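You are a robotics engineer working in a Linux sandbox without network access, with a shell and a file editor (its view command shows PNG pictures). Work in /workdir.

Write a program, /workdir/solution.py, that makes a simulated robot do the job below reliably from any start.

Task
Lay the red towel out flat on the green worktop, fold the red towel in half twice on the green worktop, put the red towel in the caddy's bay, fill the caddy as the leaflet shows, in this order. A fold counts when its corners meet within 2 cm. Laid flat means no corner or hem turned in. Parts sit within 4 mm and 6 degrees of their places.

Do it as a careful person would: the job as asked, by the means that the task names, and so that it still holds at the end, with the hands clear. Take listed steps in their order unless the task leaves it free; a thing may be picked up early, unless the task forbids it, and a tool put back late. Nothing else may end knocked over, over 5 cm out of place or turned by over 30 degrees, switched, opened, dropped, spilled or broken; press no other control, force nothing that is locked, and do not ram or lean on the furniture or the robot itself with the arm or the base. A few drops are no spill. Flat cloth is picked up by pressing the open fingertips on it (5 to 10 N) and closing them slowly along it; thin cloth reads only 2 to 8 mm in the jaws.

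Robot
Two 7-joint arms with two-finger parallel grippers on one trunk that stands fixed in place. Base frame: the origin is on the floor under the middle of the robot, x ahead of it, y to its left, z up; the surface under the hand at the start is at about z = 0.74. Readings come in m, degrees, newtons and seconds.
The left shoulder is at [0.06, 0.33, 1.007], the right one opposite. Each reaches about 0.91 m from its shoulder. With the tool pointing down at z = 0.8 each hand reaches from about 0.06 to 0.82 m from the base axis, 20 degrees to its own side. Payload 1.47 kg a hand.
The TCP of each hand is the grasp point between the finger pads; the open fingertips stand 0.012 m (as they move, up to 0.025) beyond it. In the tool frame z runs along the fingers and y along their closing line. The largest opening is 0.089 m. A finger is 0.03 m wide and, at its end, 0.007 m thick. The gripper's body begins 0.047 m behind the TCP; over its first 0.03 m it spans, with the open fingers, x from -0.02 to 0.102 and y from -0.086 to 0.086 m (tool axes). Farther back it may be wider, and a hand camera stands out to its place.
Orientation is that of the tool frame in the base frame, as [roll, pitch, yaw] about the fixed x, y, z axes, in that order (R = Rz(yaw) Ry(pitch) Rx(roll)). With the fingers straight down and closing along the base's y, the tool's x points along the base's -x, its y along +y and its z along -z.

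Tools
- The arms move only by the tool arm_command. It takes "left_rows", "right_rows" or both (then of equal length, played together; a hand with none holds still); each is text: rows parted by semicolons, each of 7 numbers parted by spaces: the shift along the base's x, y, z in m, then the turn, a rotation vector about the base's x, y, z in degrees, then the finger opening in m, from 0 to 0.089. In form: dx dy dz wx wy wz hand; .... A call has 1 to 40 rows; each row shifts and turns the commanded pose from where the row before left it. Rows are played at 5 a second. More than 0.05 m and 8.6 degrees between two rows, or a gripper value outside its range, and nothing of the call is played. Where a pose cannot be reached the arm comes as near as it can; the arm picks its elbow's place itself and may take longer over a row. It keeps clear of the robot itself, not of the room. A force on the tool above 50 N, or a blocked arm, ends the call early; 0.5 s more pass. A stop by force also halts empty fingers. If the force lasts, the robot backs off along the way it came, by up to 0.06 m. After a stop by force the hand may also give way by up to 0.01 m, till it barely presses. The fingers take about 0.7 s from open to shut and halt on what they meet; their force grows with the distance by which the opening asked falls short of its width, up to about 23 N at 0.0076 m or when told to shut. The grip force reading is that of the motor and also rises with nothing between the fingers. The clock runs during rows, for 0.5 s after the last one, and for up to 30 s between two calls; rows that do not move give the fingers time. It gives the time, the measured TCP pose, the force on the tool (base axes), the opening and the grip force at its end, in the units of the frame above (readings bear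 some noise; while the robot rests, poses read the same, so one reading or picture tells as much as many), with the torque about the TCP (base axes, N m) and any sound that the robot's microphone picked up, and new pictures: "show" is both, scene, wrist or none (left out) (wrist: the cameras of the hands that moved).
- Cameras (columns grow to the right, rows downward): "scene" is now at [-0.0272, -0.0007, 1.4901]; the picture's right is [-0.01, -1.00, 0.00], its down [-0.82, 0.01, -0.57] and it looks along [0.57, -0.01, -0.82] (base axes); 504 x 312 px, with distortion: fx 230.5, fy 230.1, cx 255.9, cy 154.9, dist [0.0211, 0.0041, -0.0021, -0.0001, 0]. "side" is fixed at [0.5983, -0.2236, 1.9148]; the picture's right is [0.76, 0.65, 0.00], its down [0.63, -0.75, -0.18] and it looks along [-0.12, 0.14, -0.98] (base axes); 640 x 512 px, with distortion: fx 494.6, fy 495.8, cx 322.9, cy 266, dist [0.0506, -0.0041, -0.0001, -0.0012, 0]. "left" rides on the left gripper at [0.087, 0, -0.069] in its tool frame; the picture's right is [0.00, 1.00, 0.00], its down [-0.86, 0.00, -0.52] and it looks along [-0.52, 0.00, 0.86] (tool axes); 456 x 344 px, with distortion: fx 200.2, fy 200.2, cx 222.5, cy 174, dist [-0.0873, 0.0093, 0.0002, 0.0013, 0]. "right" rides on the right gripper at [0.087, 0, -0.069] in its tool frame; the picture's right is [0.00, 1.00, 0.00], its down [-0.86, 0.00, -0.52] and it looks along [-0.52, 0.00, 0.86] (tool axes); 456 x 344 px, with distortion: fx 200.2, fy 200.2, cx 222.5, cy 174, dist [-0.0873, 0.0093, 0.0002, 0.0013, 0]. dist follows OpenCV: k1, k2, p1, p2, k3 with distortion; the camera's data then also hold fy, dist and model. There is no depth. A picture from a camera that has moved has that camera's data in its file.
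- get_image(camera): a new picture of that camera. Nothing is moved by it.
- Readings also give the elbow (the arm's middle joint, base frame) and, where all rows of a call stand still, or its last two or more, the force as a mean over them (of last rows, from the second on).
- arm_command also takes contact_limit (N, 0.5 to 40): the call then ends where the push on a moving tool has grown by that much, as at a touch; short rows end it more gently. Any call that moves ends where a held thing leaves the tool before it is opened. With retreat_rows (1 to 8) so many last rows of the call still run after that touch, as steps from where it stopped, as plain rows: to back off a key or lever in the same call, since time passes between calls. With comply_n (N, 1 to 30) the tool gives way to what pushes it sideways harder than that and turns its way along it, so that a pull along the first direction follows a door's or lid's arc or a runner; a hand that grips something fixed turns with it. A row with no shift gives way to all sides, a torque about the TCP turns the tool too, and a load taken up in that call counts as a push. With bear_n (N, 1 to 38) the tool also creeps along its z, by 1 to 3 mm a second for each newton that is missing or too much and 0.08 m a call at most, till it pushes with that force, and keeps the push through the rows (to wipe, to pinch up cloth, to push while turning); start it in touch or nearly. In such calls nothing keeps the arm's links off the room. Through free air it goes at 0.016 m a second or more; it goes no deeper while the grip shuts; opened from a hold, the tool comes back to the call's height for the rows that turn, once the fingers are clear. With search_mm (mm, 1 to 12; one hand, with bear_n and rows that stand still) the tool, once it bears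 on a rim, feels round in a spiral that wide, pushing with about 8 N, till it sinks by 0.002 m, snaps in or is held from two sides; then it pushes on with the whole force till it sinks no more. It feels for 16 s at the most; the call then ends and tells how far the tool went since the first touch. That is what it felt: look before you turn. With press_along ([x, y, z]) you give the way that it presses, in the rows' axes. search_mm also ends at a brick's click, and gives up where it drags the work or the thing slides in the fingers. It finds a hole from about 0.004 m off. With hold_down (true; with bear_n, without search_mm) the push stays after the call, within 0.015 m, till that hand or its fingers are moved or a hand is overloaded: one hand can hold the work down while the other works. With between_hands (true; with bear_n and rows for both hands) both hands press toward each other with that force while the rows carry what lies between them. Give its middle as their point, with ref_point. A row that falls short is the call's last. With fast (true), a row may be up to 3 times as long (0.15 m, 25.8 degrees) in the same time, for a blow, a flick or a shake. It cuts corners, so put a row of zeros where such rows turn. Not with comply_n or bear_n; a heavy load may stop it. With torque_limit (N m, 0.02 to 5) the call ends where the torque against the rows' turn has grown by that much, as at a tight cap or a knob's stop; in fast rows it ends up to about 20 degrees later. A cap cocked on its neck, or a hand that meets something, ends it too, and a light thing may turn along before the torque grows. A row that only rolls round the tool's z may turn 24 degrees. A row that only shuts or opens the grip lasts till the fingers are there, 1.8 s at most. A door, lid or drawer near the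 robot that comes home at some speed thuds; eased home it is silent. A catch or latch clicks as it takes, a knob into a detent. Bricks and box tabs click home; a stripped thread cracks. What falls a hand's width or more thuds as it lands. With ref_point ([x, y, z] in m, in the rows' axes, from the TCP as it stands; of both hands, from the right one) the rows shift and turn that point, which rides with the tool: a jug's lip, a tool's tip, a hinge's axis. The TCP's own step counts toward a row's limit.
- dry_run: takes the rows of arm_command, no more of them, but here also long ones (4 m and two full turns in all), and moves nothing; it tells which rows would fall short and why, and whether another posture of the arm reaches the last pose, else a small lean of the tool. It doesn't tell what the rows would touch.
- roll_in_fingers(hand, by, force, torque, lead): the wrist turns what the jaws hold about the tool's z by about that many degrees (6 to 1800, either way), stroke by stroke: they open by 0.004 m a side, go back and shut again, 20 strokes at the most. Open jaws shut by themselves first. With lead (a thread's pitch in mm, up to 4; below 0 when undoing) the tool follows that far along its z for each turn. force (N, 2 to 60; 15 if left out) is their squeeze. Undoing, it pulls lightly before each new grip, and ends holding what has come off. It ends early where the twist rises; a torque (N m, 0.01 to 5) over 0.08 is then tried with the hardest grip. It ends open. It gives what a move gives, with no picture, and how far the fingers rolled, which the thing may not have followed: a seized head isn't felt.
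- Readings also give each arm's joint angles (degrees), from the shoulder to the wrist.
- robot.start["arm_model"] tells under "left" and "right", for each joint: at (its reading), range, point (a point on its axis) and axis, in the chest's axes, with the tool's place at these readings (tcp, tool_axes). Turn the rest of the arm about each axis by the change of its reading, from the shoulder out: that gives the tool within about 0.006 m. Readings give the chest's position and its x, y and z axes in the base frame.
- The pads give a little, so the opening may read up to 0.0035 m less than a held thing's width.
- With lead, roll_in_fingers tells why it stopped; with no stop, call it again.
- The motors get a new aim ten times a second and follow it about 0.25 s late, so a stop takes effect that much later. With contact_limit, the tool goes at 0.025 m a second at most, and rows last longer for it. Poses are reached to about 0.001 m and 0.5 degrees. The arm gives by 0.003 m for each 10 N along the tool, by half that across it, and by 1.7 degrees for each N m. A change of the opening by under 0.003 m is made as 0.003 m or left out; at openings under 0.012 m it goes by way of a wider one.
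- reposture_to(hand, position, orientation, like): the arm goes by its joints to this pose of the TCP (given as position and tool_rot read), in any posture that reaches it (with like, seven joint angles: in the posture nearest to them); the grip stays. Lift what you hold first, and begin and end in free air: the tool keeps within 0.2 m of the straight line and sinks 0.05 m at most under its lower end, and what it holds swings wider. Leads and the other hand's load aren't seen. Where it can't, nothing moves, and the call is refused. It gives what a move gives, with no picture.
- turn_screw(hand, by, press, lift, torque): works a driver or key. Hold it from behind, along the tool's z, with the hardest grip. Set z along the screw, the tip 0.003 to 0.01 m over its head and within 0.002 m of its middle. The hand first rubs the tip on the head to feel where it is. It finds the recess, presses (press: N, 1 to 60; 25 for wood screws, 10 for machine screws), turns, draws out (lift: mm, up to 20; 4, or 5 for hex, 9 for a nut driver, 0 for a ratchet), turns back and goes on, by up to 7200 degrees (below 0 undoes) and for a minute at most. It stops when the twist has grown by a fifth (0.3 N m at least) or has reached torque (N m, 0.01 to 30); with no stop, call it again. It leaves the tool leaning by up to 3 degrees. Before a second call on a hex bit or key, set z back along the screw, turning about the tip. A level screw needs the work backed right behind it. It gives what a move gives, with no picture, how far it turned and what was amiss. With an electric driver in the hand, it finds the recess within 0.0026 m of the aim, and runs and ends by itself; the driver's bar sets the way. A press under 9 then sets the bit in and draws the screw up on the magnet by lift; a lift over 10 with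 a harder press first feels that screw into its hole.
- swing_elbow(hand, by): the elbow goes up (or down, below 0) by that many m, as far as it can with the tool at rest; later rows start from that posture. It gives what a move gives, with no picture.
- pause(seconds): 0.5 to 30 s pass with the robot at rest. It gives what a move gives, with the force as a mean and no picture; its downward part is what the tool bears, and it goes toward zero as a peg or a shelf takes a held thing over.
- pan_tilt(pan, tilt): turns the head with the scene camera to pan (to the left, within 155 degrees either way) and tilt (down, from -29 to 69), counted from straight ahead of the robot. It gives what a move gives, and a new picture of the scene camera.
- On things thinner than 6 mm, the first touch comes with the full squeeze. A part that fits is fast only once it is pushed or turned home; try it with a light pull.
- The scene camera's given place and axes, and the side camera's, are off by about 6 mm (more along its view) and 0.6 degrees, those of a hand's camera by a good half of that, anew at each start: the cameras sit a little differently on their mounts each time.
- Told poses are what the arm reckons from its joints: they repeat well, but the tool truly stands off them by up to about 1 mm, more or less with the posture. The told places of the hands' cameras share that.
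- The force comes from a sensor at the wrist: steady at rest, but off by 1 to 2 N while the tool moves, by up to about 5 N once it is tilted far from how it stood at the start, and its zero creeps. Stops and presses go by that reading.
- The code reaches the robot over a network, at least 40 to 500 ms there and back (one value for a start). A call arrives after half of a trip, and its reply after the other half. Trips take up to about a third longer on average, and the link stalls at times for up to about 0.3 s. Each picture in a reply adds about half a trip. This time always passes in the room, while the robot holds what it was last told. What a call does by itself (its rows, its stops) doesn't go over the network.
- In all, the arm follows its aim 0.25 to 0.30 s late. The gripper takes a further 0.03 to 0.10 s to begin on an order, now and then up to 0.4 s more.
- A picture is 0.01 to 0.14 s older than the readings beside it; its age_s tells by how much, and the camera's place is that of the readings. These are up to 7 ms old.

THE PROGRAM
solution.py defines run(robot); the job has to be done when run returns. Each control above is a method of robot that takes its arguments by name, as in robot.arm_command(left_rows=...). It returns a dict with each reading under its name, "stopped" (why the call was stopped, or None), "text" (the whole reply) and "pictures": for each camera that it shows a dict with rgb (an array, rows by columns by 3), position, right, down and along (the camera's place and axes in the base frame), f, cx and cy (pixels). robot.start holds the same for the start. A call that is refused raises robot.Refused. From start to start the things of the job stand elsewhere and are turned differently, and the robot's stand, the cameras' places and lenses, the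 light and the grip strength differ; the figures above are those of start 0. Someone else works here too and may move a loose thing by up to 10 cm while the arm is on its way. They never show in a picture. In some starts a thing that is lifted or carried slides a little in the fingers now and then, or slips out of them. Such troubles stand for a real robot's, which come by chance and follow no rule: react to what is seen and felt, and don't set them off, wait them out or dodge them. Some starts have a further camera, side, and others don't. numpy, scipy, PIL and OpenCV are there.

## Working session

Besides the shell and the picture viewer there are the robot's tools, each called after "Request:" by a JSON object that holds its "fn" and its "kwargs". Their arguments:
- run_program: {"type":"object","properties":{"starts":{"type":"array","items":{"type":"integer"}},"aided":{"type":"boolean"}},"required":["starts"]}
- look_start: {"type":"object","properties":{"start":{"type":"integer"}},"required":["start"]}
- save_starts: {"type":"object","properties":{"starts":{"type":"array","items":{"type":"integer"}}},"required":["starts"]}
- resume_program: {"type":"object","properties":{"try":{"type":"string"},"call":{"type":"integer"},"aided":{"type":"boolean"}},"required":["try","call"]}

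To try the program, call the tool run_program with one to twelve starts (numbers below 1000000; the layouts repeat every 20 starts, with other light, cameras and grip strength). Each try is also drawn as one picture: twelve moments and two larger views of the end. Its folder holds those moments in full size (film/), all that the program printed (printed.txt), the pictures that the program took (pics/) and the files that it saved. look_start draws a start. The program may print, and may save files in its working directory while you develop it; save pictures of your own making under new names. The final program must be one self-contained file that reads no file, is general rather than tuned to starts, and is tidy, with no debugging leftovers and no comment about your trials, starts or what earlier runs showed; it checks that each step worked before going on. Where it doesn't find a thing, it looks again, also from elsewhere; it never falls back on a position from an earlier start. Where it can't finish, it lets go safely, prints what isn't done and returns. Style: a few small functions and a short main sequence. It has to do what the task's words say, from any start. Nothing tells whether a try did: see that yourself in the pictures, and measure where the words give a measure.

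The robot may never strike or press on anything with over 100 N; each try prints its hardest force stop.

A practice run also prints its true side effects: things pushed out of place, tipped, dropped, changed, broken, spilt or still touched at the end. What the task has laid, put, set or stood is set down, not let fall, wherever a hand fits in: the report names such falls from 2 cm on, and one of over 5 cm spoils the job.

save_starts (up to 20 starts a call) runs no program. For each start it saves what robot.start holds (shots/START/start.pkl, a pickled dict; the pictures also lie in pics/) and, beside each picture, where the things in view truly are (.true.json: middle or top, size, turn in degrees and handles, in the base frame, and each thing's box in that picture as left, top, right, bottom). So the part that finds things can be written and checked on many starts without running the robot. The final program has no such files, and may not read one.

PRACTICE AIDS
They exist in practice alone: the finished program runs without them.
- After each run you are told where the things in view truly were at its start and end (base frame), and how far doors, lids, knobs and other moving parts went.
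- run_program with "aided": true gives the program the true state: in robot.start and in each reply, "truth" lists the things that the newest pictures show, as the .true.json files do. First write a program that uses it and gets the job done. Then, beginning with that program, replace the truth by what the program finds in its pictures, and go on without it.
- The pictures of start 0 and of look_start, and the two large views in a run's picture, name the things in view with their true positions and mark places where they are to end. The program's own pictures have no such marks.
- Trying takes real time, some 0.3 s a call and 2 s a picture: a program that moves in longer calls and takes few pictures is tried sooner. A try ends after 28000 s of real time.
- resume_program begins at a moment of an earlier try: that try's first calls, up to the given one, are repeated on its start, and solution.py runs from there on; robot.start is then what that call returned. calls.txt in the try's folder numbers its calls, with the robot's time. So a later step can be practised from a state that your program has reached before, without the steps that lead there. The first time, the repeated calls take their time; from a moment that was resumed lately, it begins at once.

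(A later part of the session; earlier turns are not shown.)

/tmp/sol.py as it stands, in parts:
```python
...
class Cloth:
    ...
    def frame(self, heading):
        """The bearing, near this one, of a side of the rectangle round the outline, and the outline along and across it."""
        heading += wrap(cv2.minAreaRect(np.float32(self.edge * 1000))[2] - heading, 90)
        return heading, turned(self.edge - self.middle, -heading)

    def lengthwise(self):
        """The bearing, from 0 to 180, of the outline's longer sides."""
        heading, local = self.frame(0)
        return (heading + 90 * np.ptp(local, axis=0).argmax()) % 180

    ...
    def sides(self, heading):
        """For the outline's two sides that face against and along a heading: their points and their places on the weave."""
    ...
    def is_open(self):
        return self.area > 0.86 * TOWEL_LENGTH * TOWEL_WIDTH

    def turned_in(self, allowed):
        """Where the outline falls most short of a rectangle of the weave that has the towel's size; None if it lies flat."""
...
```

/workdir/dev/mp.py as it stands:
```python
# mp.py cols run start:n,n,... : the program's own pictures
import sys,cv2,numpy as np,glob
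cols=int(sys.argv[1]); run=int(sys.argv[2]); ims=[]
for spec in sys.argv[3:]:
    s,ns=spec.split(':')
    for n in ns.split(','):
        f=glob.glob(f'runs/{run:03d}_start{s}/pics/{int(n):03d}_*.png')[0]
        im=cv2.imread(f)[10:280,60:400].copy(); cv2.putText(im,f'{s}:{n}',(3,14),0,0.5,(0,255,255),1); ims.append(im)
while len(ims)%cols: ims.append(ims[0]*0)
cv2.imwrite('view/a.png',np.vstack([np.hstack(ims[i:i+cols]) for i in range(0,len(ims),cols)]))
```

```bash
cd /workdir; cat src/a_base.py src/e_scene.py
```

```text
"""Lay a towel flat, fold it twice, stow it in the caddy's bay and fill the caddy's holes.

A hand's pose is the array [x, y, z, heading, lean x, lean y, opening]: the heading is the
bearing from the TCP to the hand's camera, the lean is how far the fingers point off the vertical.
"""
import os, pickle, time  #DEV
from collections import namedtuple
from contextlib import suppress
from functools import partial
from itertools import chain, product

import cv2
import numpy as np
from scipy import ndimage, optimize
from scipy.spatial.transform import Rotation

LEFT, RIGHT = "left", "right"
SIDE = {LEFT: 1, RIGHT: -1}
SHOULDER = {LEFT: np.array([0.06, 0.33, 1.007]), RIGHT: np.array([0.06, -0.33, 1.007])}
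STAND_FRONT = 0.16
OPEN = 0.089
TABLE = 0.74
UP = np.array([0.0, 0.0, 1.0])
np.set_printoptions(precision=3, suppress=True, linewidth=200)  #DEV
def log(*a):  #DEV
    with open('log.txt', 'a') as f: print(*a, file=f)  #DEV


class Failed(Exception):
    """A step did not work out."""


# ---------------------------------------------------------------- geometry

def unit(degrees):
    return np.array([np.cos(np.radians(degrees)), np.sin(np.radians(degrees))])


def bearing(vector):
    return np.degrees(np.arctan2(vector[1], vector[0]))


def wrap(degrees, period=360.0):
    return (degrees + period / 2) % period - period / 2


def length(vector):
    return np.linalg.norm(vector, axis=-1)


def turned(points, degrees):
    return np.asarray(points) @ np.array([unit(degrees), unit(degrees + 90)])


def pose(xy, z, heading, opening, lean=(0, 0)):
    return np.array([xy[0], xy[1], z, heading, lean[0], lean[1], opening], float)


def changed(old, shift=(0, 0, 0), z=None, heading=None, lean=None, opening=None):
    new = old.copy()
    new[:len(shift)] += shift
    for index, value in ((2, z), (3, heading), (slice(4, 6), lean), (6, opening)):
        if value is not None:
            new[index] = value
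    return new


def attitude(p):
    return Rotation.from_rotvec([p[5], -p[4], 0], degrees=True) * Rotation.from_euler("xz", [180, p[3]], degrees=True)


def azimuth(hand, xy):
    return bearing(np.asarray(xy)[:2] - SHOULDER[hand][:2])


def wrist(hand, p):
    """Where a pose puts the wrist, counted from the shoulder."""
    outward = np.append(unit(azimuth(hand, p)), 0)
    along = attitude(p).apply(UP)
    across = outward - along * (outward @ along)
    return p[:3] - 0.247 * along - 0.076 * across / length(across) - SHOULDER[hand]


def wrist_out(hand, p):
    return wrist(hand, p)[:2] @ unit(azimuth(hand, p))


def reachable(hand, p):
    """Whether the wrist is within reach and off the shoulder's vertical."""
    return wrist_out(hand, p) > 0.12 and 0.16 < length(wrist(hand, p)) < 0.635


def in_reach(hand, p, toward=None):
    """The pose, leant as little as makes it reachable: along a bearing, or else to or from the shoulder."""
    way = unit(azimuth(hand, p) if toward is None else toward)
    leant = (changed(p, lean=p[4:6] + extra * way) for extra in sorted(range(-60, 61), key=abs))
    return next((q for q in leant if reachable(hand, q)), p)


def turnable(hand, xy, heading):
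    """The heading nearest to the wanted one that the wrist's last joint allows at this place."""
    return azimuth(hand, xy) + np.clip(wrap(heading - azimuth(hand, xy)), -165, 165)


# ---------------------------------------------------------------- arms

class Arms:
    """Moves the hands through poses and takes their pictures."""

    def __init__(self, robot):
        self.robot = robot
        self.state = robot.start
        self.opening = {LEFT: OPEN, RIGHT: OPEN}
        self.camera_shift = {LEFT: np.zeros(3), RIGHT: np.zeros(3)}
        self.n = 0; self.things = {}  #DEV
        for h in self.opening:  #DEV
            self.opening[h] = 0.0 if self.state[h + '_finger_force'] > 8 or self.state[h + '_grip_width'] < 0.009 else min(OPEN, self.state[h + '_grip_width'])  #DEV

    def at(self, hand):
        turn = Rotation.from_euler("xyz", self.state[hand + "_tool_rot"], degrees=True)
        along = turn.apply([0, 0, 1])
        lean = unit(bearing(along)) * np.degrees(np.arccos(np.clip(-along[2], -1, 1)))
        heading = bearing((Rotation.from_rotvec([-lean[1], lean[0], 0], degrees=True) * turn).apply([1, 0, 0]))
        place = self.state[hand + "_position"]
        wound = azimuth(hand, place) + self.state[hand + "_joint angles"][6] * SIDE[hand]
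        return pose(place, place[2], wound + wrap(heading - wound), self.opening[hand], lean)

    def width(self, hand):
        return self.state[hand + "_grip_width"]

    def twisted(self, hand):
        """Whether the upper arm has rolled so far that the shoulder will soon be at its end."""
        return abs(self.state[hand + "_joint angles"][2]) > 75

    def lags(self, hand, p):
        """Whether the shoulder points so far inward of a pose that the elbow would swing out on the way there."""
        return self.state[hand + "_joint angles"][0] + SIDE[hand] * azimuth(hand, p) > 42

    def call(self, control, **arguments):
        try:
            self.state = control(**arguments)
        except self.robot.Refused as refusal:
            raise Failed(f"the robot refused a move ({refusal})")

    def move(self, paths, step=0.045, rest=0, **options):
        """Go through each hand's list of poses, leg by leg together; tells whether the hands fell short."""
        paths = {hand: np.vstack([self.at(hand), path]) for hand, path in paths.items()}
        rows = {hand: [] for hand in paths}
        for leg in range(len(next(iter(paths.values()))) - 1):
            spans = [path[leg + 1] - path[leg] for path in paths.values()]
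            count = max(max(length(s[:3]) / step, (abs(s[3]) + length(s[4:6])) / 8, 1) for s in spans)
            for hand, path in paths.items():
                poses = np.linspace(path[leg], path[leg + 1], int(np.ceil(count)) + 1)
                rows[hand] += [[*(b[:3] - a[:3]), *(attitude(b) * attitude(a).inv()).as_rotvec(degrees=True), b[6]]
                               for a, b in zip(poses, poses[1:])]
        self.play({hand: r + [[0] * 6 + r[-1][6:]] * rest for hand, r in rows.items()}, **options)
        return bool(self.state["stopped"]) or any(length(self.at(hand)[:3] - path[-1, :3]) > 0.012 for hand, path in paths.items())

    def play(self, rows, **options):
        """Play rows in calls that each turn the hands by a limited angle, since the elbows swing along."""
        rows = {hand: np.array(r, float) for hand, r in rows.items()}
        while len(next(iter(rows.values()))):
            count = min(40, *(np.sum(np.cumsum(abs(r[:, 5])) < 95) for r in rows.values()))
            for hand in rows:
                self.mind_elbow(hand)
            texts = {hand + "_rows": ";".join(" ".join(f"{v:.5f}" for v in row) for row in r[:count]) for hand, r in rows.items()}
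            t0 = self.state['time_s']  #DEV
            self.call(self.robot.arm_command, **texts, **options)
            self.opening.update({hand: r[:count][-1, 6] for hand, r in rows.items()})
            self.n += 1; s = self.state  #DEV
            short = [l[:130] for l in s['text'].split('\n') if 'out of reach' in l or 'sound' in l or 'clear of' in l or 'first touch' in l]  #DEV
            log(f"#{self.n} t={s['time_s']:.1f} ({s['time_s']-t0:.1f})", *[f"{h[0].upper()} {self.at(h)[:3]} {self.at(h)[3:6].round().astype(int)} F{s[h+'_force']} w{s[h+'_grip_width']} j{np.round(s[h+'_joint angles']).astype(int)}" for h in rows], (s['stopped'] or '')[:110], *short)  #DEV
            for t in s.get('truth') or []:  #DEV
                if t['name'] == 'red towel' and getattr(self, 'trace', 0): log('   T', np.round(np.array(t['own_corners']) * 1000).astype(int).tolist())  #DEV
            if self.state["stopped"]:
                return
            rows = {hand: r[count:] for hand, r in rows.items()}

    def mind_elbow(self, hand):
        """Raise an elbow that has swung aside, where it might meet a wall."""
        reach = wrist(hand, self.at(hand))
        elbow = self.state[hand + "_elbow"] - SHOULDER[hand]
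        aside = elbow[:2] @ unit(bearing(reach) + 90)
        if abs(aside) > 0.02 + 0.35 * length(np.cross(elbow, reach)) / length(reach):
            self.raise_elbow(hand)

    def raise_elbow(self, hand):
        elbow = self.state[hand + "_elbow"] - SHOULDER[hand]  #DEV
        self.call(self.robot.swing_elbow, hand=hand, by=0.3)
        self.n += 1; log(f"#{self.n} t={self.state['time_s']:.1f} swing", hand, elbow, self.state[hand + '_elbow'] - SHOULDER[hand], self.state[hand + '_joint angles'], self.state['stopped'])  #DEV

    def unwind(self, hand, p):
        """Go by the joints to a pose, with the elbow up and the wrist in the middle of its range."""
        swing = -SIDE[hand] * azimuth(hand, p)
        self.call(self.robot.reposture_to, hand=hand, position=list(p[:3]), like=[swing, -30, 0, 135, 0, 60, swing],
                  orientation=list(attitude(p).as_euler("xyz", degrees=True)))
        self.n += 1; log(f"#{self.n} t={self.state['time_s']:.1f} reposture", hand, self.state[hand + '_joint angles'], self.state['stopped'])  #DEV

    def look(self, hand):
        reply = self.robot.get_image(camera=hand)
        self.n += 1; self.things.update({t['name']: t for t in reply.get('truth') or []})  #DEV
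        pickle.dump({'pic': reply['pictures'][hand], 'truth': dict(self.things), 'at': self.at(hand), 'hand': hand, 'shift': self.camera_shift[hand], 'width': self.width(hand)}, open(f'p{self.n:03d}.pkl', 'wb'))  #DEV
        t = self.things.get('red towel'); log(f'#{self.n} look', hand, *([np.round(np.array(t['own_corners']) * 1000).astype(int).tolist(), t['lies_open']] if t else []))  #DEV
        return View(reply["pictures"][hand], self.camera_shift[hand], self.width(hand))


# ---------------------------------------------------------------- keeping clear, looking about

def shell(low, high):
    """Points on the faces of a box, about 2 cm apart."""
    axes = [np.linspace(a, b, int((b - a) / 0.02) + 2) for a, b in zip(low, high)]
    points = np.stack(np.meshgrid(*axes), -1).reshape(-1, 3)
    return points[(np.isclose(points, low) | np.isclose(points, high)).any(1)]


HAND_BODY = np.vstack([shell((-0.02, -0.086, -0.077), (0.102, 0.086, -0.047)),
                       shell((-0.05, -0.06, -0.15), (0.115, 0.06, -0.077))])


def hand_points(p, load=None):
    half = max(p[6] / 2, load.radius if load else 0)
    finger = np.array([[x, half + y, z] for x in (-0.015, 0.015) for y, z in ((0.008, 0.015), (0.012, -0.015), (0.03, -0.045))])
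    points = [HAND_BODY, finger, finger * [1, -1, 1]]
    if load:
        points.append(surface([(0, load.radius), (0.04, load.radius)], Place(load.grip * UP, -UP)))
    return attitude(p).apply(np.vstack(points)) + p[:3]


def clearance(scene, p, load=None, but=None):
    """The gap between the hand with its load and the walls, leaflet, caddy and condiments other than one."""
    room, points = scene.room, hand_points(p, load)
    x, y, z = points.T
    leaflet = [0.94 * (room.leaflet_foot - x) + 0.34 * (z - TABLE), y - room.leaflet_left, room.leaflet_left - LEAFLET_WIDTH - y, z - TABLE - 0.27]
    local = turned(points[:, :2] - scene.caddy[:2], -scene.caddy[2])
    caddy = [*(abs(local) - CADDY_HALF).T, z - RIM]
    gaps = [y - room.right, room.left - y, room.leaflet_foot + 0.2 - x, *(np.max(sides, axis=0) for sides in (leaflet, caddy))]
    for item, place in scene.places:
        if item is not but:
            up = np.clip((points - place.foot) @ place.axis, 0, item.height - item.radius)
            gaps.append(length(points - place.foot - np.outer(up, place.axis)) - item.radius)
    return np.min(gaps)


def wrist_allows(hand, p):
    return abs(p[3] - azimuth(hand, p)) < 168


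def viewpoint(hand, xy, height, heading=0.0):
    """The pose whose camera sees this place from above, at this height over the worktop."""
    way = unit(heading)
    for lean in (20, 12, 4, -4, -12):
        back = 0.087 - 0.0015 * lean + height * np.tan(np.radians(lean - 15))
        p = pose(xy - way * back, TABLE + height - 0.095, heading, OPEN, way * lean)
        if wrist_out(hand, p) > 0.15:
            break
    return in_reach(hand, p)


def go_to_rest(arms, hands):
    arms.move({hand: [in_reach(hand, changed(arms.at(hand), z=1.1)), changed(REST[hand], z=1.15, heading=arms.at(hand)[3], lean=(0, 0))]
               for hand in hands})
    for hand in hands:
        arms.unwind(hand, REST[hand])


def travel(arms, hand, goal, over):
    """Go to a pose: up, across at no less than a height, and down; by way of the rest pose if the arm winds up."""
    def falls_short():
        start = arms.at(hand)
        up, across = (in_reach(hand, changed(p, z=max(start[2], goal[2], over))) for p in (start, goal))
        lead = [up]
        for halt in np.linspace(up, across, 4)[1:3]:
            if arms.lags(hand, goal):
                arms.move({hand: lead + [halt]})
                arms.raise_elbow(hand)
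                lead = []
        return arms.move({hand: lead + [across, goal]})

    if falls_short() or arms.twisted(hand):
        log('RECOVER', hand)  #DEV
        go_to_rest(arms, [hand])
        if falls_short():
            raise Failed(f"the {hand} hand did not get to its place")


def look_from(arms, hand, xy, height, heading=0.0, over=0.95):
    travel(arms, hand, viewpoint(hand, np.asarray(xy, float), height, heading), over)
    return arms.look(hand)


Scene = namedtuple("Scene", "room caddy places")
REST = {LEFT: pose((0.33, 0.3), 1.27, 0, OPEN, (20, 0)), RIGHT: pose((0.33, -0.33), 1.27, 0, OPEN, (20, 0))}


def park(arms, hand):
    travel(arms, hand, in_reach(hand, pose((0.38, 1.1 * SHOULDER[hand][1]), 1.12, 0, OPEN)), 0.95)


def get_ready(arms):
    """Bring both hands to rest above the worktop, cameras forward, survey it and check the cameras."""
    go_to_rest(arms, REST)
    views = {hand: arms.look(hand) for hand in REST}
    room = find_room(views.values())
    scene = Scene(room, locate_caddy(arms, room, [views[RIGHT]]), [])
    log(scene)  #DEV
    for hand in REST:
        calibrate(arms, scene, hand)
    return scene


def locate_caddy(arms, room, views=(), empty=range(4)):
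    spots = [(room.front + x, room.right + y) for x, y in ((0.17, 0.45), (0.22, 0.35), (0.2, 0.55))]
    for view in chain(views, (look_from(arms, RIGHT, spot, 0.42) for spot in spots)):
        caddy = find_caddy(view, room, empty)
        if caddy is not None:
            return caddy
    raise Failed("the caddy was not found")


def calibrate(arms, scene, hand):
    """Find where the hand's camera sits, from its fingertips against the bare worktop."""
    for x, y in ((0.2, 0.0), (0.26, 0.05), (0.23, -0.03)):
        spot = (scene.room.front + x, free_from(scene) + 0.1 + y)
        travel(arms, hand, in_reach(hand, pose(spot, 0.86, 0, OPEN)), 1.05)
        shift, contrast = camera_shift(arms.look(hand), arms.width(hand))
        log('shift', hand, shift * 1000, contrast)  #DEV
        if contrast > 0.3 and length(shift) < 0.015:
            arms.camera_shift[hand] = shift
            break
    park(arms, hand)


def caddy_left(scene):
    return on_caddy(scene.caddy, box(*CADDY_HALF))[:, 1].max()


def free_from(scene):
    """The y from which the worktop, to the left of the caddy and the leaflet, is free for the towel."""
    return max(caddy_left(scene) + 0.04, scene.room.leaflet_left + 0.08)
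```

```bash
cd /workdir; ls runs/076_start409/pics/*.png | xargs -n1 basename | tr '\n' ' '; echo; cut -c1-150 runs/076_start409/calls.txt | head -40; python3 dev/mp.py 4 76 406:161,167,174,180,187,193,205,207,213,218,220,231
```

```text
000_left.png 000_right.png 000_scene.png 000_side.png 005_left.png 006_right.png 009_left.png 014_right.png 019_left.png 029_left.png 031_left.png 039_left.png 050_left.png 058_left.png 067_left.png 074_left.png 078_left.png 085_left.png 087_left.png 099_left.png 106_left.png 114_left.png 122_left.png 125_left.png 132_left.png 134_left.png 145_left.png 152_left.png 160_left.png 167_left.png 174_left.png 182_left.png 184_left.png 191_left.png 194_left.png 202_left.png 204_left.png 210_left.png 217_left.png 224_left.png 227_left.png 
1 2.9 s arm_command
2 7.0 s reposture_to
3 10.9 s reposture_to
4 11.2 s get_image
5 11.5 s get_image
6 17.2 s arm_command
7 17.4 s get_image
8 22.4 s arm_command
9 27.7 s arm_command
10 27.9 s get_image
11 32.5 s arm_command
12 35.4 s arm_command
13 37.3 s arm_command
14 37.5 s get_image
15 39.1 s swing_elbow
16 43.0 s arm_command
17 44.2 s arm_command
18 48.8 s arm_command
19 50.1 s arm_command
20 54.0 s arm_command
21 54.2 s get_image
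22 56.2 s arm_command
23 56.4 s get_image
24 61.5 s arm_command
25 62.6 s arm_command
26 66.4 s arm_command
27 67.7 s arm_command
28 72.3 s arm_command
29 72.5 s get_image
30 77.5 s arm_command
31 82.3 s arm_command
32 84.3 s arm_command
33 88.3 s arm_command
34 89.6 s arm_command
35 95.0 s arm_command
36 95.2 s get_image
37 99.6 s arm_command
38 100.7 s arm_command
39 105.7 s arm_command
40 107.0 s arm_command
```

View /workdir/view/a.png

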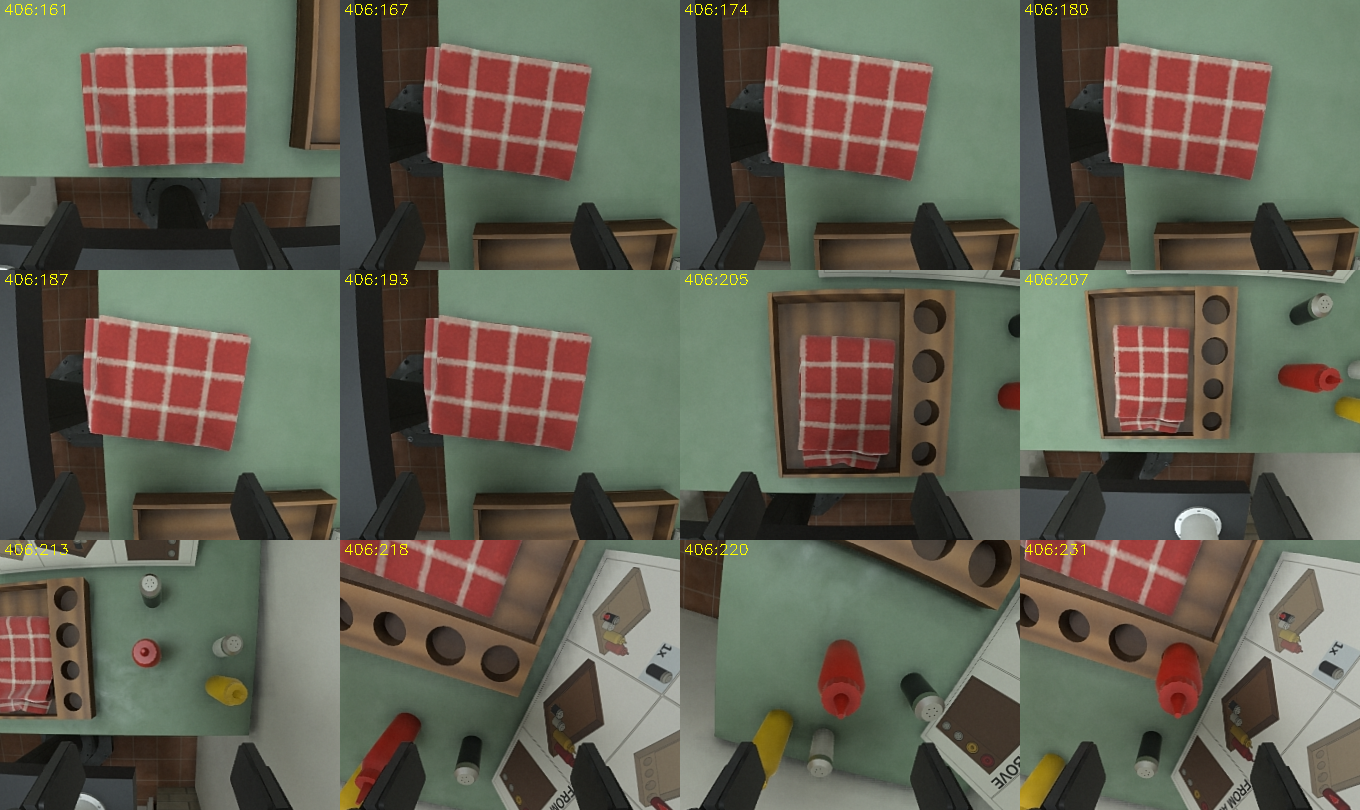

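```bash
cd /workdir; cat > dev/rp.py <<'E'
# replay helpers for clean runs
import sys,json,glob,cv2,numpy as np,importlib.util,os
def load(dev=True):
    src=''.join(open(f).read() for f in sorted(glob.glob('/workdir/src/*.py')))
    g={'__name__':'s'}; exec(compile(src,'src','exec'),g); g['log']=print
    return g
def pic(run,s,n):
    f=glob.glob(f'/workdir/runs/{run:03d}_start{s}/pics/{n:03d}_*.png')[0]
    j=json.load(open(f[:-4]+'.json')); j['rgb']=cv2.imread(f)[...,::-1].copy(); return j
def nums(run,s): return [(int(os.path.basename(f)[:3]),os.path.basename(f)[4:-4]) for f in sorted(glob.glob(f'/workdir/runs/{run:03d}_start{s}/pics/*.png')) if os.path.basename(f)[:3]!='000']
def scene(g,run,s):
    ns=[n for n,_ in nums(run,s)]
    V=[g['View'](pic(run,s,n),np.zeros(3),0.089) for n in ns[:2]]
    room=g['find_room'](V); sc=g['Scene'](room,g['find_caddy'](V[1],room,range(4)),[])
    sh={}
    for n,h in nums(run,s)[2:4]:
        sh[h]=g['camera_shift'](g['View'](pic(run,s,n),np.zeros(3),0.089),0.089)[0]
    return sc,sh
def view(g,run,s,n,sh):
    return g['View'](pic(run,s,n),sh[dict(nums(run,s))[n]],0.089)
E
cat runs/076_start409/pics/005_left.json | head -c 600; echo
cat > dev/t62.py <<'E'
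import sys; sys.path.insert(0,'dev'); from rp import *
g=load(); sc,sh=scene(g,76,409); print(sc,sh, g['work_corner'](sc))
for n,h in nums(76,409)[4:]:
    c=g['Cloth'](view(g,76,409,n,sh),sc)
    print(n,'area',round(c.area/0.135,3),'len',round(c.lengthwise()),'mid',c.middle,'minx',c.edge[:,0].min().round(3),c.visible.all(), end=' ')
    if c.is_open():
        try: print(c.turned_in(0.0075))
        except Exception as e: print(e)
    else: print()
sc,sh=scene(g,76,406); print(sc)
for n in (161,167,174,180,187,193):
    c=g['Cloth'](view(g,76,406,n,sh),sc); h=c.frame(-90 if n==161 else 0)[0]
    e=c.sides(h)[0]
    print(n,h,g['front_edge'](c.plan,sc.room),e[0].mean(0),e[1].mean(0),e[1].mean(0)-0.135*g['unit'](h), np.ptp(c.frame(0)[1],axis=0), g['caddy_left'](sc))
E
python3 dev/t62.py; python3 dev/mp.py 5 76 409:39,50,58,67,74,78,85,87,99,106,114,122,125,132,134,145,152,160,167,174; sed -n 128,175p runs/076_start406/calls.txt | tr '\n' ';'
```

```text
{"position": [0.3873, 0.2998, 1.365], "right": [-0.0035, -1.0, -0.0024], "down": [-0.9815, 0.0029, 0.1918], "along": [-0.1918, 0.003, -0.9815], "f": 200.2, "cx": 222.5, "cy": 174.0, "fy": 200.2, "dist": [-0.0873, 0.0093, 0.0002, 0.0013, 0], "model": "radial", "age_s": 0.131}
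caddy match 0.7814992
Scene(room=Room(front=np.float64(0.1736000000000001), right=np.float64(-0.7859999999999998), left=np.float64(0.5860000000000014), leaflet_foot=np.float64(0.5360000000000004), leaflet_left=np.float64(-0.23799999999999932)), caddy=array([  0.344,  -0.296, 273.142]), places=[]) {'left': array([-0.001, -0.002, -0.003]), 'right': array([0.003, 0.002, 0.002])} [ 0.27  -0.076]
19 area 0.295 len 17 mid [0.449 0.253] minx 0.309 True 
29 area 0.703 len 34 mid [0.379 0.132] minx 0.178 False 
31 area 0.707 len 34 mid [0.379 0.131] minx 0.178 True 
39 area 0.886 len 27 mid [0.459 0.287] minx 0.235 True flat 26.5 [0.438 0.296]
[0.682 0.251]
50 area 0.681 len 57 mid [0.414 0.326] minx 0.224 True 
58 area 0.885 len 89 mid [0.452 0.138] minx 0.309 True flat 22.8 [0.436 0.295]
[ 0.318 -0.045]
67 area 0.647 len 59 mid [0.384 0.184] minx 0.24 True 
74 area 0.762 len 70 mid [0.35  0.271] minx 0.183 False 
78 area 0.767 len 70 mid [0.349 0.272] minx 0.184 True 
85 area 0.719 len 51 mid [0.342 0.156] minx 0.178 False 
87 area 0.738 len 51 mid [0.34  0.152] minx 0.178 True 
99 area 0.872 len 89 mid [0.453 0.296] minx 0.303 True flat 31.6 [0.44  0.295]
[0.309 0.109]
106 area 0.912 len 88 mid [0.458 0.144] minx 0.312 True flat 25.7 [0.439 0.296]
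[ 0.322 -0.043]
114 area 0.659 len 61 mid [0.394 0.19 ] minx 0.241 True 
122 area 0.805 len 74 mid [0.359 0.279] minx 0.214 False 
125 area 0.81 len 73 mid [0.358 0.279] minx 0.214 True 
132 area 0.723 len 50 mid [0.353 0.152] minx 0.18 False 
134 area 0.733 len 49 mid [0.352 0.149] minx 0.182 True 
145 area 0.852 len 90 mid [0.456 0.291] minx 0.309 True 
152 area 0.914 len 77 mid [0.507 0.171] minx 0.329 True flat 26.2 [0.439 0.296]
[0.368 0.006]
160 area 0.906 len 94 mid [0.475 0.299] minx 0.31 True flat 30.0 [0.44  0.295]
[0.353 0.096]
167 area 0.917 len 89 mid [0.467 0.145] minx 0.32 True flat 25.5 [0.439 0.296]
[ 0.331 -0.044]
174 area 0.663 len 60 mid [0.395 0.184] minx 0.239 True 
182 area 0.71 len 45 mid [0.374 0.142] minx 0.205 False 
184 area 0.716 len 45 mid [0.373 0.14 ] minx 0.207 True 
191 area 0.907 len 22 mid [0.45  0.301] minx 0.226 False flat 32.4 [0.44  0.296]
[0.226 0.348]
194 area 0.898 len 22 mid [0.447 0.301] minx 0.226 False flat 27.7 [0.438 0.296]
[0.226 0.35 ]
202 area 0.687 len 49 mid [0.407 0.338] minx 0.212 False 
204 area 0.686 len 49 mid [0.407 0.337] minx 0.212 True 
210 area 0.882 len 89 mid [0.451 0.139] minx 0.31 True flat 27.5 [0.44  0.295]
[ 0.336 -0.046]
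217 area 0.654 len 60 mid [0.393 0.185] minx 0.243 True 
224 area 0.794 len 73 mid [0.355 0.279] minx 0.186 False 
227 area 0.798 len 73 mid [0.355 0.279] minx 0.186 True 
caddy match 0.79585326
Scene(room=Room(front=np.float64(0.27200000000000013), right=np.float64(-0.7339999999999998), left=np.float64(0.6380000000000015), leaflet_foot=np.float64(0.6360000000000005), leaflet_left=np.float64(-0.18599999999999928)), caddy=array([  0.459,  -0.243, 270.625]), places=[])
161 -88.69649314880371 0.2770000000000002 [0.367 0.168] [ 0.371 -0.048] [0.368 0.087] [0.155 0.217] -0.10430457773316815
167 -7.664787292480469 0.2770000000000002 [0.276 0.055] [0.464 0.03 ] [0.33  0.048] [0.199 0.156] -0.10430457773316815
174 -7.284309387207031 0.2770000000000002 [0.276 0.054] [0.464 0.03 ] [0.33  0.048] [0.199 0.157] -0.10430457773316815
180 -7.281089782714844 0.2770000000000002 [0.276 0.054] [0.464 0.031] [0.33  0.048] [0.199 0.157] -0.10430457773316815
187 -6.692344665527344 0.2770000000000002 [0.276 0.054] [0.464 0.032] [0.33  0.047] [0.198 0.157] -0.10430457773316815
193 -6.579505920410156 0.2770000000000002 [0.276 0.053] [0.464 0.032] [0.33  0.047] [0.198 0.157] -0.10430457773316815
128 323.4 s get_image;129 326.2 s arm_command;130 327.5 s arm_command;131 331.4 s arm_command;132 332.4 s arm_command;133 334.5 s arm_command;134 334.6 s get_image;135 337.6 s arm_command;136 338.8 s arm_command;137 340.5 s arm_command;138 341.8 s arm_command;139 343.8 s arm_command;140 344.1 s get_image;141 347.1 s arm_command;142 348.3 s arm_command;143 350.0 s arm_command;144 351.1 s arm_command;145 353.1 s arm_command;146 353.3 s get_image;147 356.2 s arm_command;148 357.5 s arm_command;149 359.1 s arm_command;150 360.2 s arm_command;151 362.3 s arm_command;152 362.5 s get_image;153 365.4 s arm_command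;154 366.6 s arm_command;155 368.3 s arm_command;156 369.6 s arm_command;157 371.6 s arm_command;158 371.8 s get_image;159 375.0 s reposture_to;160 376.6 s arm_command;161 378.5 s arm_command;162 381.2 s arm_command;163 387.5 s arm_command;164 392.7 s arm_command;165 395.0 s arm_command;166 397.9 s arm_command;167 401.8 s arm_command;168 401.9 s get_image;169 403.9 s arm_command;170 404.1 s get_image;171 405.4 s arm_command;172 406.4 s swing_elbow;173 407.5 s arm_command;174 408.5 s swing_elbow;175 409.8 s arm_command;
```

View /workdir/view/a.png

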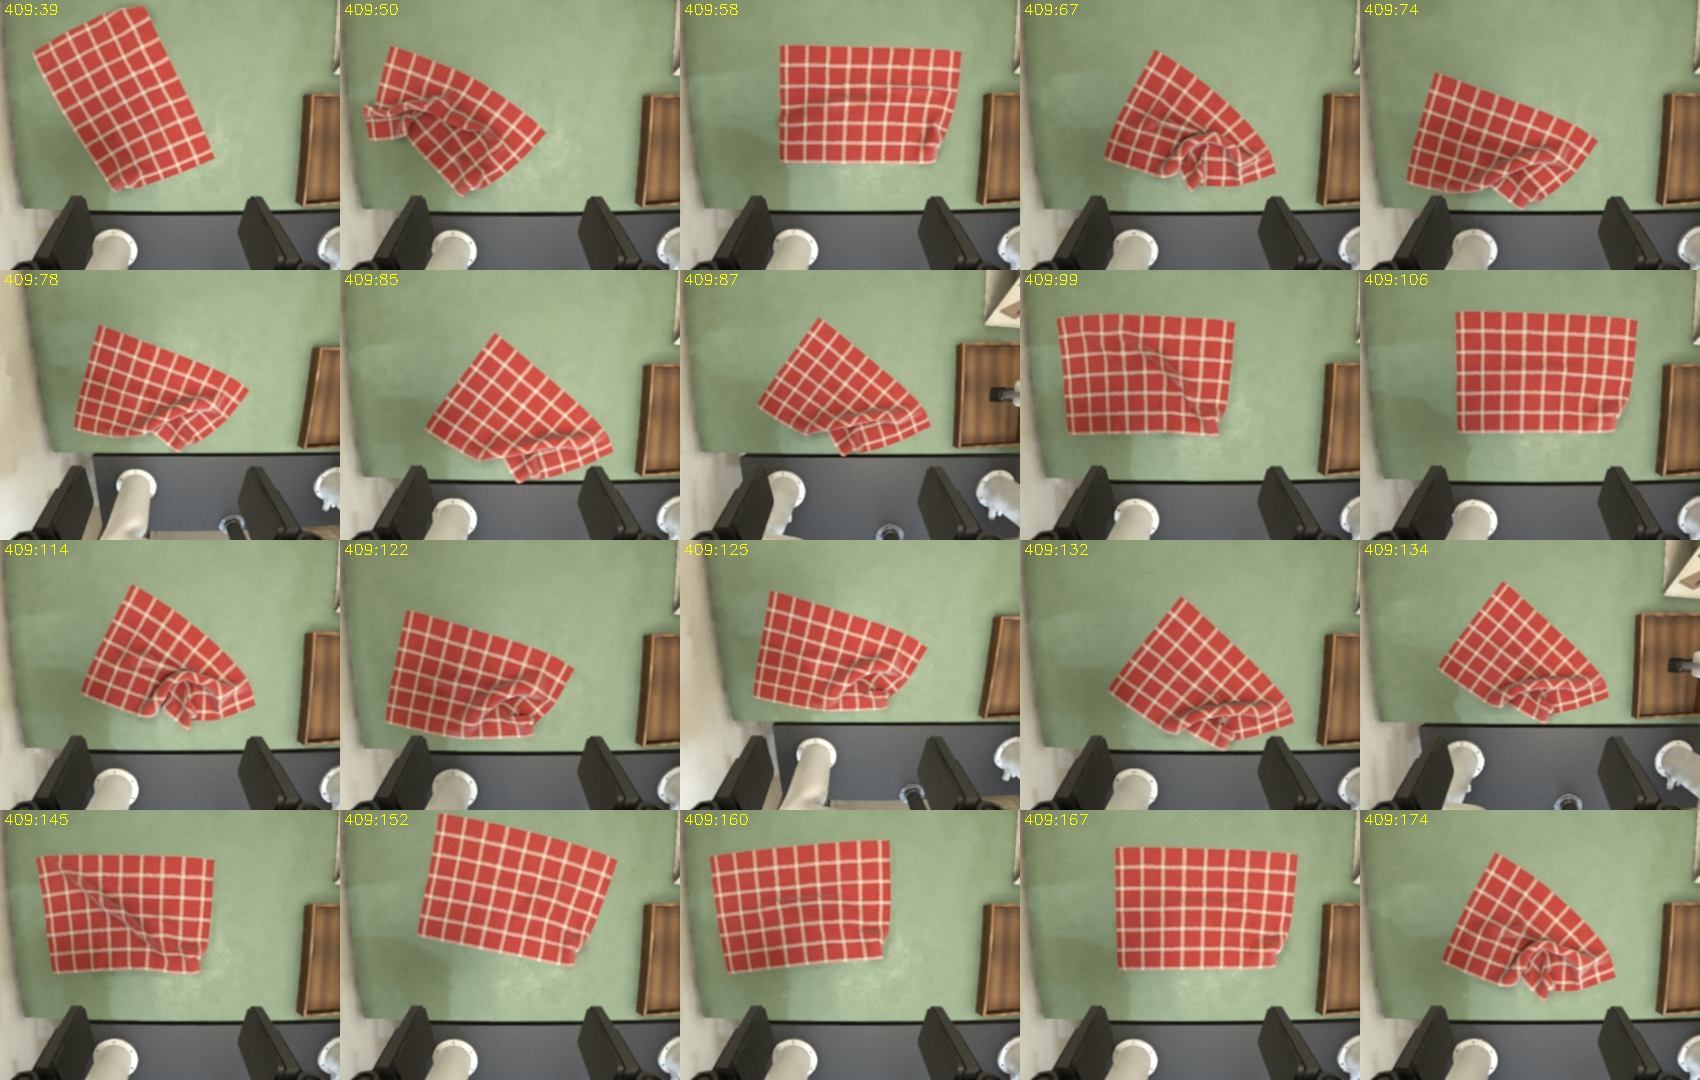

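```bash
cd /workdir; cat > dev/t63.py <<'E'
import sys; sys.path.insert(0,'dev'); from rp import *
ims=[]
for n,(x,y) in ((19,(200,130)),(29,(260,170)),(39,(185,175)),(58,(300,145)),(106,(310,140)),(152,(280,150)),(160,(250,135)),(167,(310,140))):
    im=pic(76,409,n)['rgb'][...,::-1]
    r=60 if n<30 else 40
    ims.append(cv2.resize(im[y-r:y+r,x-r:x+r],(400,400),interpolation=cv2.INTER_CUBIC))
cv2.imwrite('view/a.png',np.vstack([np.hstack(ims[:4]),np.hstack(ims[4:])]))
E
python3 dev/t63.py; grep -l "did not come to lie flat" runs/*/printed.txt; grep -c scrape runs/07[0-5]*/log.txt runs/06*/log.txt 2>/dev/null| grep -v ':0'
```

```text
runs/022_start0/printed.txt
runs/022_start1/printed.txt
runs/022_start12/printed.txt
runs/022_start21/printed.txt
runs/022_start24/printed.txt
runs/022_start240/printed.txt
runs/022_start25/printed.txt
runs/022_start29/printed.txt
runs/022_start4/printed.txt
runs/022_start5/printed.txt
runs/022_start9/printed.txt
runs/029_start22/printed.txt
runs/029_start27/printed.txt
runs/029_start31/printed.txt
runs/029_start33/printed.txt
runs/029_start37/printed.txt
runs/029_start38/printed.txt
runs/031_start21/printed.txt
runs/037_start52/printed.txt
runs/037_start54/printed.txt
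runs/046_start50/printed.txt
runs/050_start45/printed.txt
runs/050_start56/printed.txt
runs/050_start69/printed.txt
runs/050_start73/printed.txt
runs/076_start409/printed.txt
runs/073_start201/log.txt:1
runs/073_start206/log.txt:1
runs/073_start210/log.txt:1
runs/073_start212/log.txt:1
runs/075_start226/log.txt:1
runs/075_start228/log.txt:1
runs/075_start229/log.txt:1
runs/075_start232/log.txt:1
runs/075_start239/log.txt:1
runs/064_start161/log.txt:1
runs/064_start165/log.txt:1
runs/064_start166/log.txt:1
runs/064_start170/log.txt:1
runs/065_start173/log.txt:1
runs/065_start177/log.txt:1
runs/065_start178/log.txt:1
runs/065_start179/log.txt:1
runs/065_start181/log.txt:2
runs/066_start186/log.txt:1
runs/066_start189/log.txt:2
runs/066_start190/log.txt:1
runs/066_start191/log.txt:2
runs/066_start192/log.txt:1
runs/066_start193/log.txt:1
```

View /workdir/view/a.png

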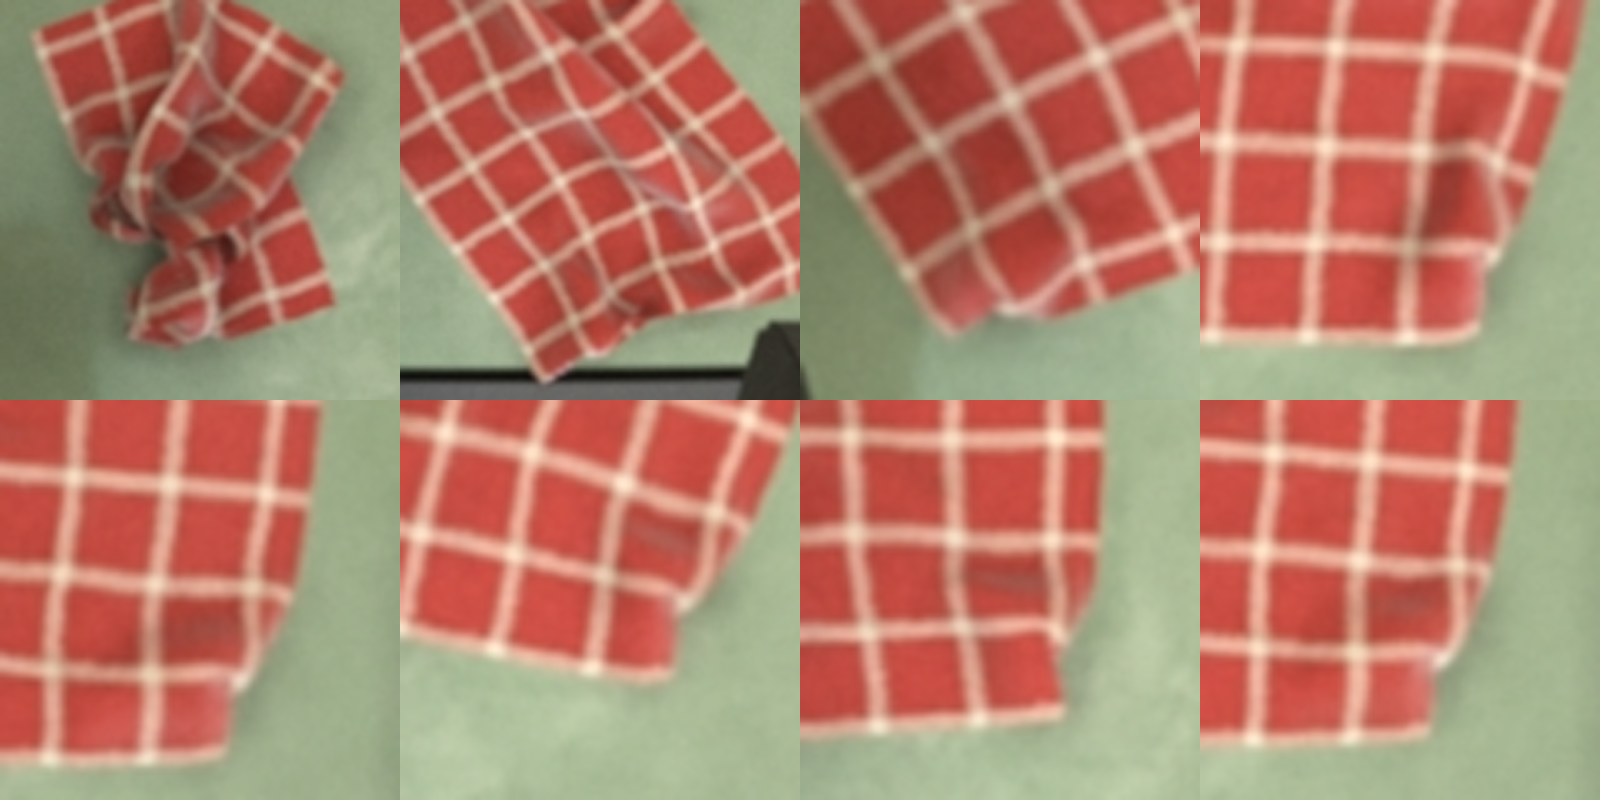

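```bash
cd /workdir; grep -l "Starting over" runs/0[67]*/printed.txt | while read f; do echo $f $(cat $f | cut -c1-110); done; cat dev/t28.py | head -40; grep -n "T edge" runs/07[45]*/log.txt | cut -c1-140 | head -70
```

```text
# t28.py run [starts] : fold and stow statistics
import sys,re,glob,numpy as np,itertools
run=int(sys.argv[1])
for d in sorted(glob.glob(f'runs/{run:03d}_start*'),key=lambda d:int(d.split('start')[1])):
    if len(sys.argv)>2 and d.split('start')[1] not in sys.argv[2].split(','): continue
    out=[d.split('start')[1]]; C=None; tugs=0; n=0
    f=lambda v:','.join(str(int(round(x))) for x in v)
    mx=lambda: f'MAX {max(np.linalg.norm(a-b) for a,b in itertools.combinations(C,2)):.0f}'
    for l in open(d+'/log.txt'):
        m=re.match(r'#(\d+) (look \w+|snap) (\[\[.*?\]\])(.*)',l)
        tag=None
        if m:
            C=np.array(eval(m[3])); n=m[1]
            if m[2]=='snap': tag=m[4].strip()
        if l.startswith('draw'): tugs+=1
        if l.startswith('variant'): out.append(l[8:].strip())
        if l.startswith('flat'): out.append('f'+l.split()[1])
        if l.startswith('skew'): out.append('sk'+l.split()[1])
        if l.startswith('scrape'): out.append(f'scrape#{n}')
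        if l.startswith('RECOVER'): out.append('REC')
        if l.startswith('FAILED'): out.append(f'#{n} '+l.strip())
        if l.startswith('pinched'): out.append('p'+f(np.array(eval(l[8:]))*1e4))
        if l.startswith('aim'):
            u=(C[2]+C[3]-C[0]-C[1])[:2]; u=u/np.linalg.norm(u)
            out.append(f'tugs{tugs} shear'+f([(C[1]-C[0])[:2]@u,(C[2]-C[3])[:2]@u]))
        nums=[float(x) for x in re.findall(r'-?\d+\.?\d*',l)]
        if l.startswith('widths'): out.append('W'+f(nums))
        if l.startswith('corner'): out.append(f'\n   #{n} corner {f(nums[:3])} {f((C[1]-C[0])[:2])}|{f((C[2]-C[3])[:2])}')
        if l.startswith('landing'): out.append(f'#{n} [{f(nums[:2])}]>{f(nums[2:])}')
        if l.startswith('left behind'): out.append('LB'+l.split()[2])
        if l.startswith('unfold'): out.append(f'\n   #{n} '+l.strip())
        if l.startswith('shake'): out.append(f'\n   #{n} '+l.strip())
        if l.startswith('bay'): out.append(l.strip())
        if l.startswith('fill'): out.append(l.split()[1][0].upper())
        if l.startswith('stand_up'): out.append(f'#{n} UP')
        if 'left the tool' in l: out.append('SLIP'+l.split()[0])
        if tag=='doubled': out.append(f'F1 {f((C[1]-C[0])[:2])}|{f((C[2]-C[3])[:2])}')
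        elif l.startswith('stack'): out.append(f'\n   #{n} stack {f(nums)} {f((C[1]-C[0])[:2])}|{f((C[2]-C[3])[:2])} halves {f(((C[2]+C[3]-C[0]-C[1])/2)[:2])} {mx()}')
        elif l.startswith('stowed'): out.append(f'#{n} stowed {mx()}')
        elif tag: out.append(f'{tag[:3]}{mx()[4:]}')
runs/074_start213/log.txt:38:T edge 0.378 -91.6 [468.728  90.453] [444.941  51.497] 90
runs/074_start213/log.txt:46:T edge 0.379 1.2 [447.442  51.249] [445.941  51.497] 90
runs/075_start223/log.txt:134:T edge 0.279 -90.6 [376.883  60.412] [340.462  28.599] 84
runs/075_start223/log.txt:142:T edge 0.279 1.6 [343.098  32.66 ] [340.462  28.599] 84
runs/075_start226/log.txt:168:T edge 0.279 -90.4 [377.997  93.016] [340.992  53.125] 85
runs/075_start226/log.txt:176:T edge 0.277 1.0 [342.493  54.441] [338.992  53.125] 85
runs/075_start228/log.txt:170:T edge 0.328 -89.1 [428.263   5.015] [390.25  -30.661] 85
runs/075_start228/log.txt:178:T edge 0.327 0.7 [389.855 -30.076] [389.25  -30.661] 85
runs/075_start231/log.txt:134:T edge 0.227 -90.5 [342.905 122.591] [289.131  92.526] 85
runs/075_start231/log.txt:142:T edge 0.228 1.1 [287.302  95.266] [290.131  92.526] 85
runs/075_start232/log.txt:193:T edge 0.279 -88.2 [380.585 133.675] [341.603  89.675] 86
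runs/075_start232/log.txt:201:T edge 0.278 0.0 [343.725  89.298] [340.603  89.675] 86
runs/075_start234/log.txt:132:T edge 0.229 -89.2 [340.02  109.006] [293.627  70.127] 88
runs/075_start234/log.txt:141:T edge 0.227 2.1 [294.168  70.236] [291.627  70.127] 88
runs/075_start235/log.txt:130:T edge 0.379 -88.8 [475.107  27.908] [439.336  -6.087] 83
runs/075_start235/log.txt:138:T edge 0.379 0.5 [439.39   -5.182] [439.336  -6.087] 83
runs/075_start238/log.txt:145:T edge 0.279 -91.5 [376.137 -26.427] [340.204 -55.752] 84
runs/075_start238/log.txt:153:T edge 0.278 1.6 [340.477 -55.312] [339.204 -55.752] 84
runs/075_start239/log.txt:166:T edge 0.329 -90.7 [429.748  28.063] [391.909  -9.41 ] 86
runs/075_start239/log.txt:174:T edge 0.326 1.4 [393.701  -8.756] [388.909  -9.41 ] 86
runs/075_start239/log.txt:182:T edge 0.326 0.3 [391.843  -7.573] [388.909  -9.41 ] 86
```

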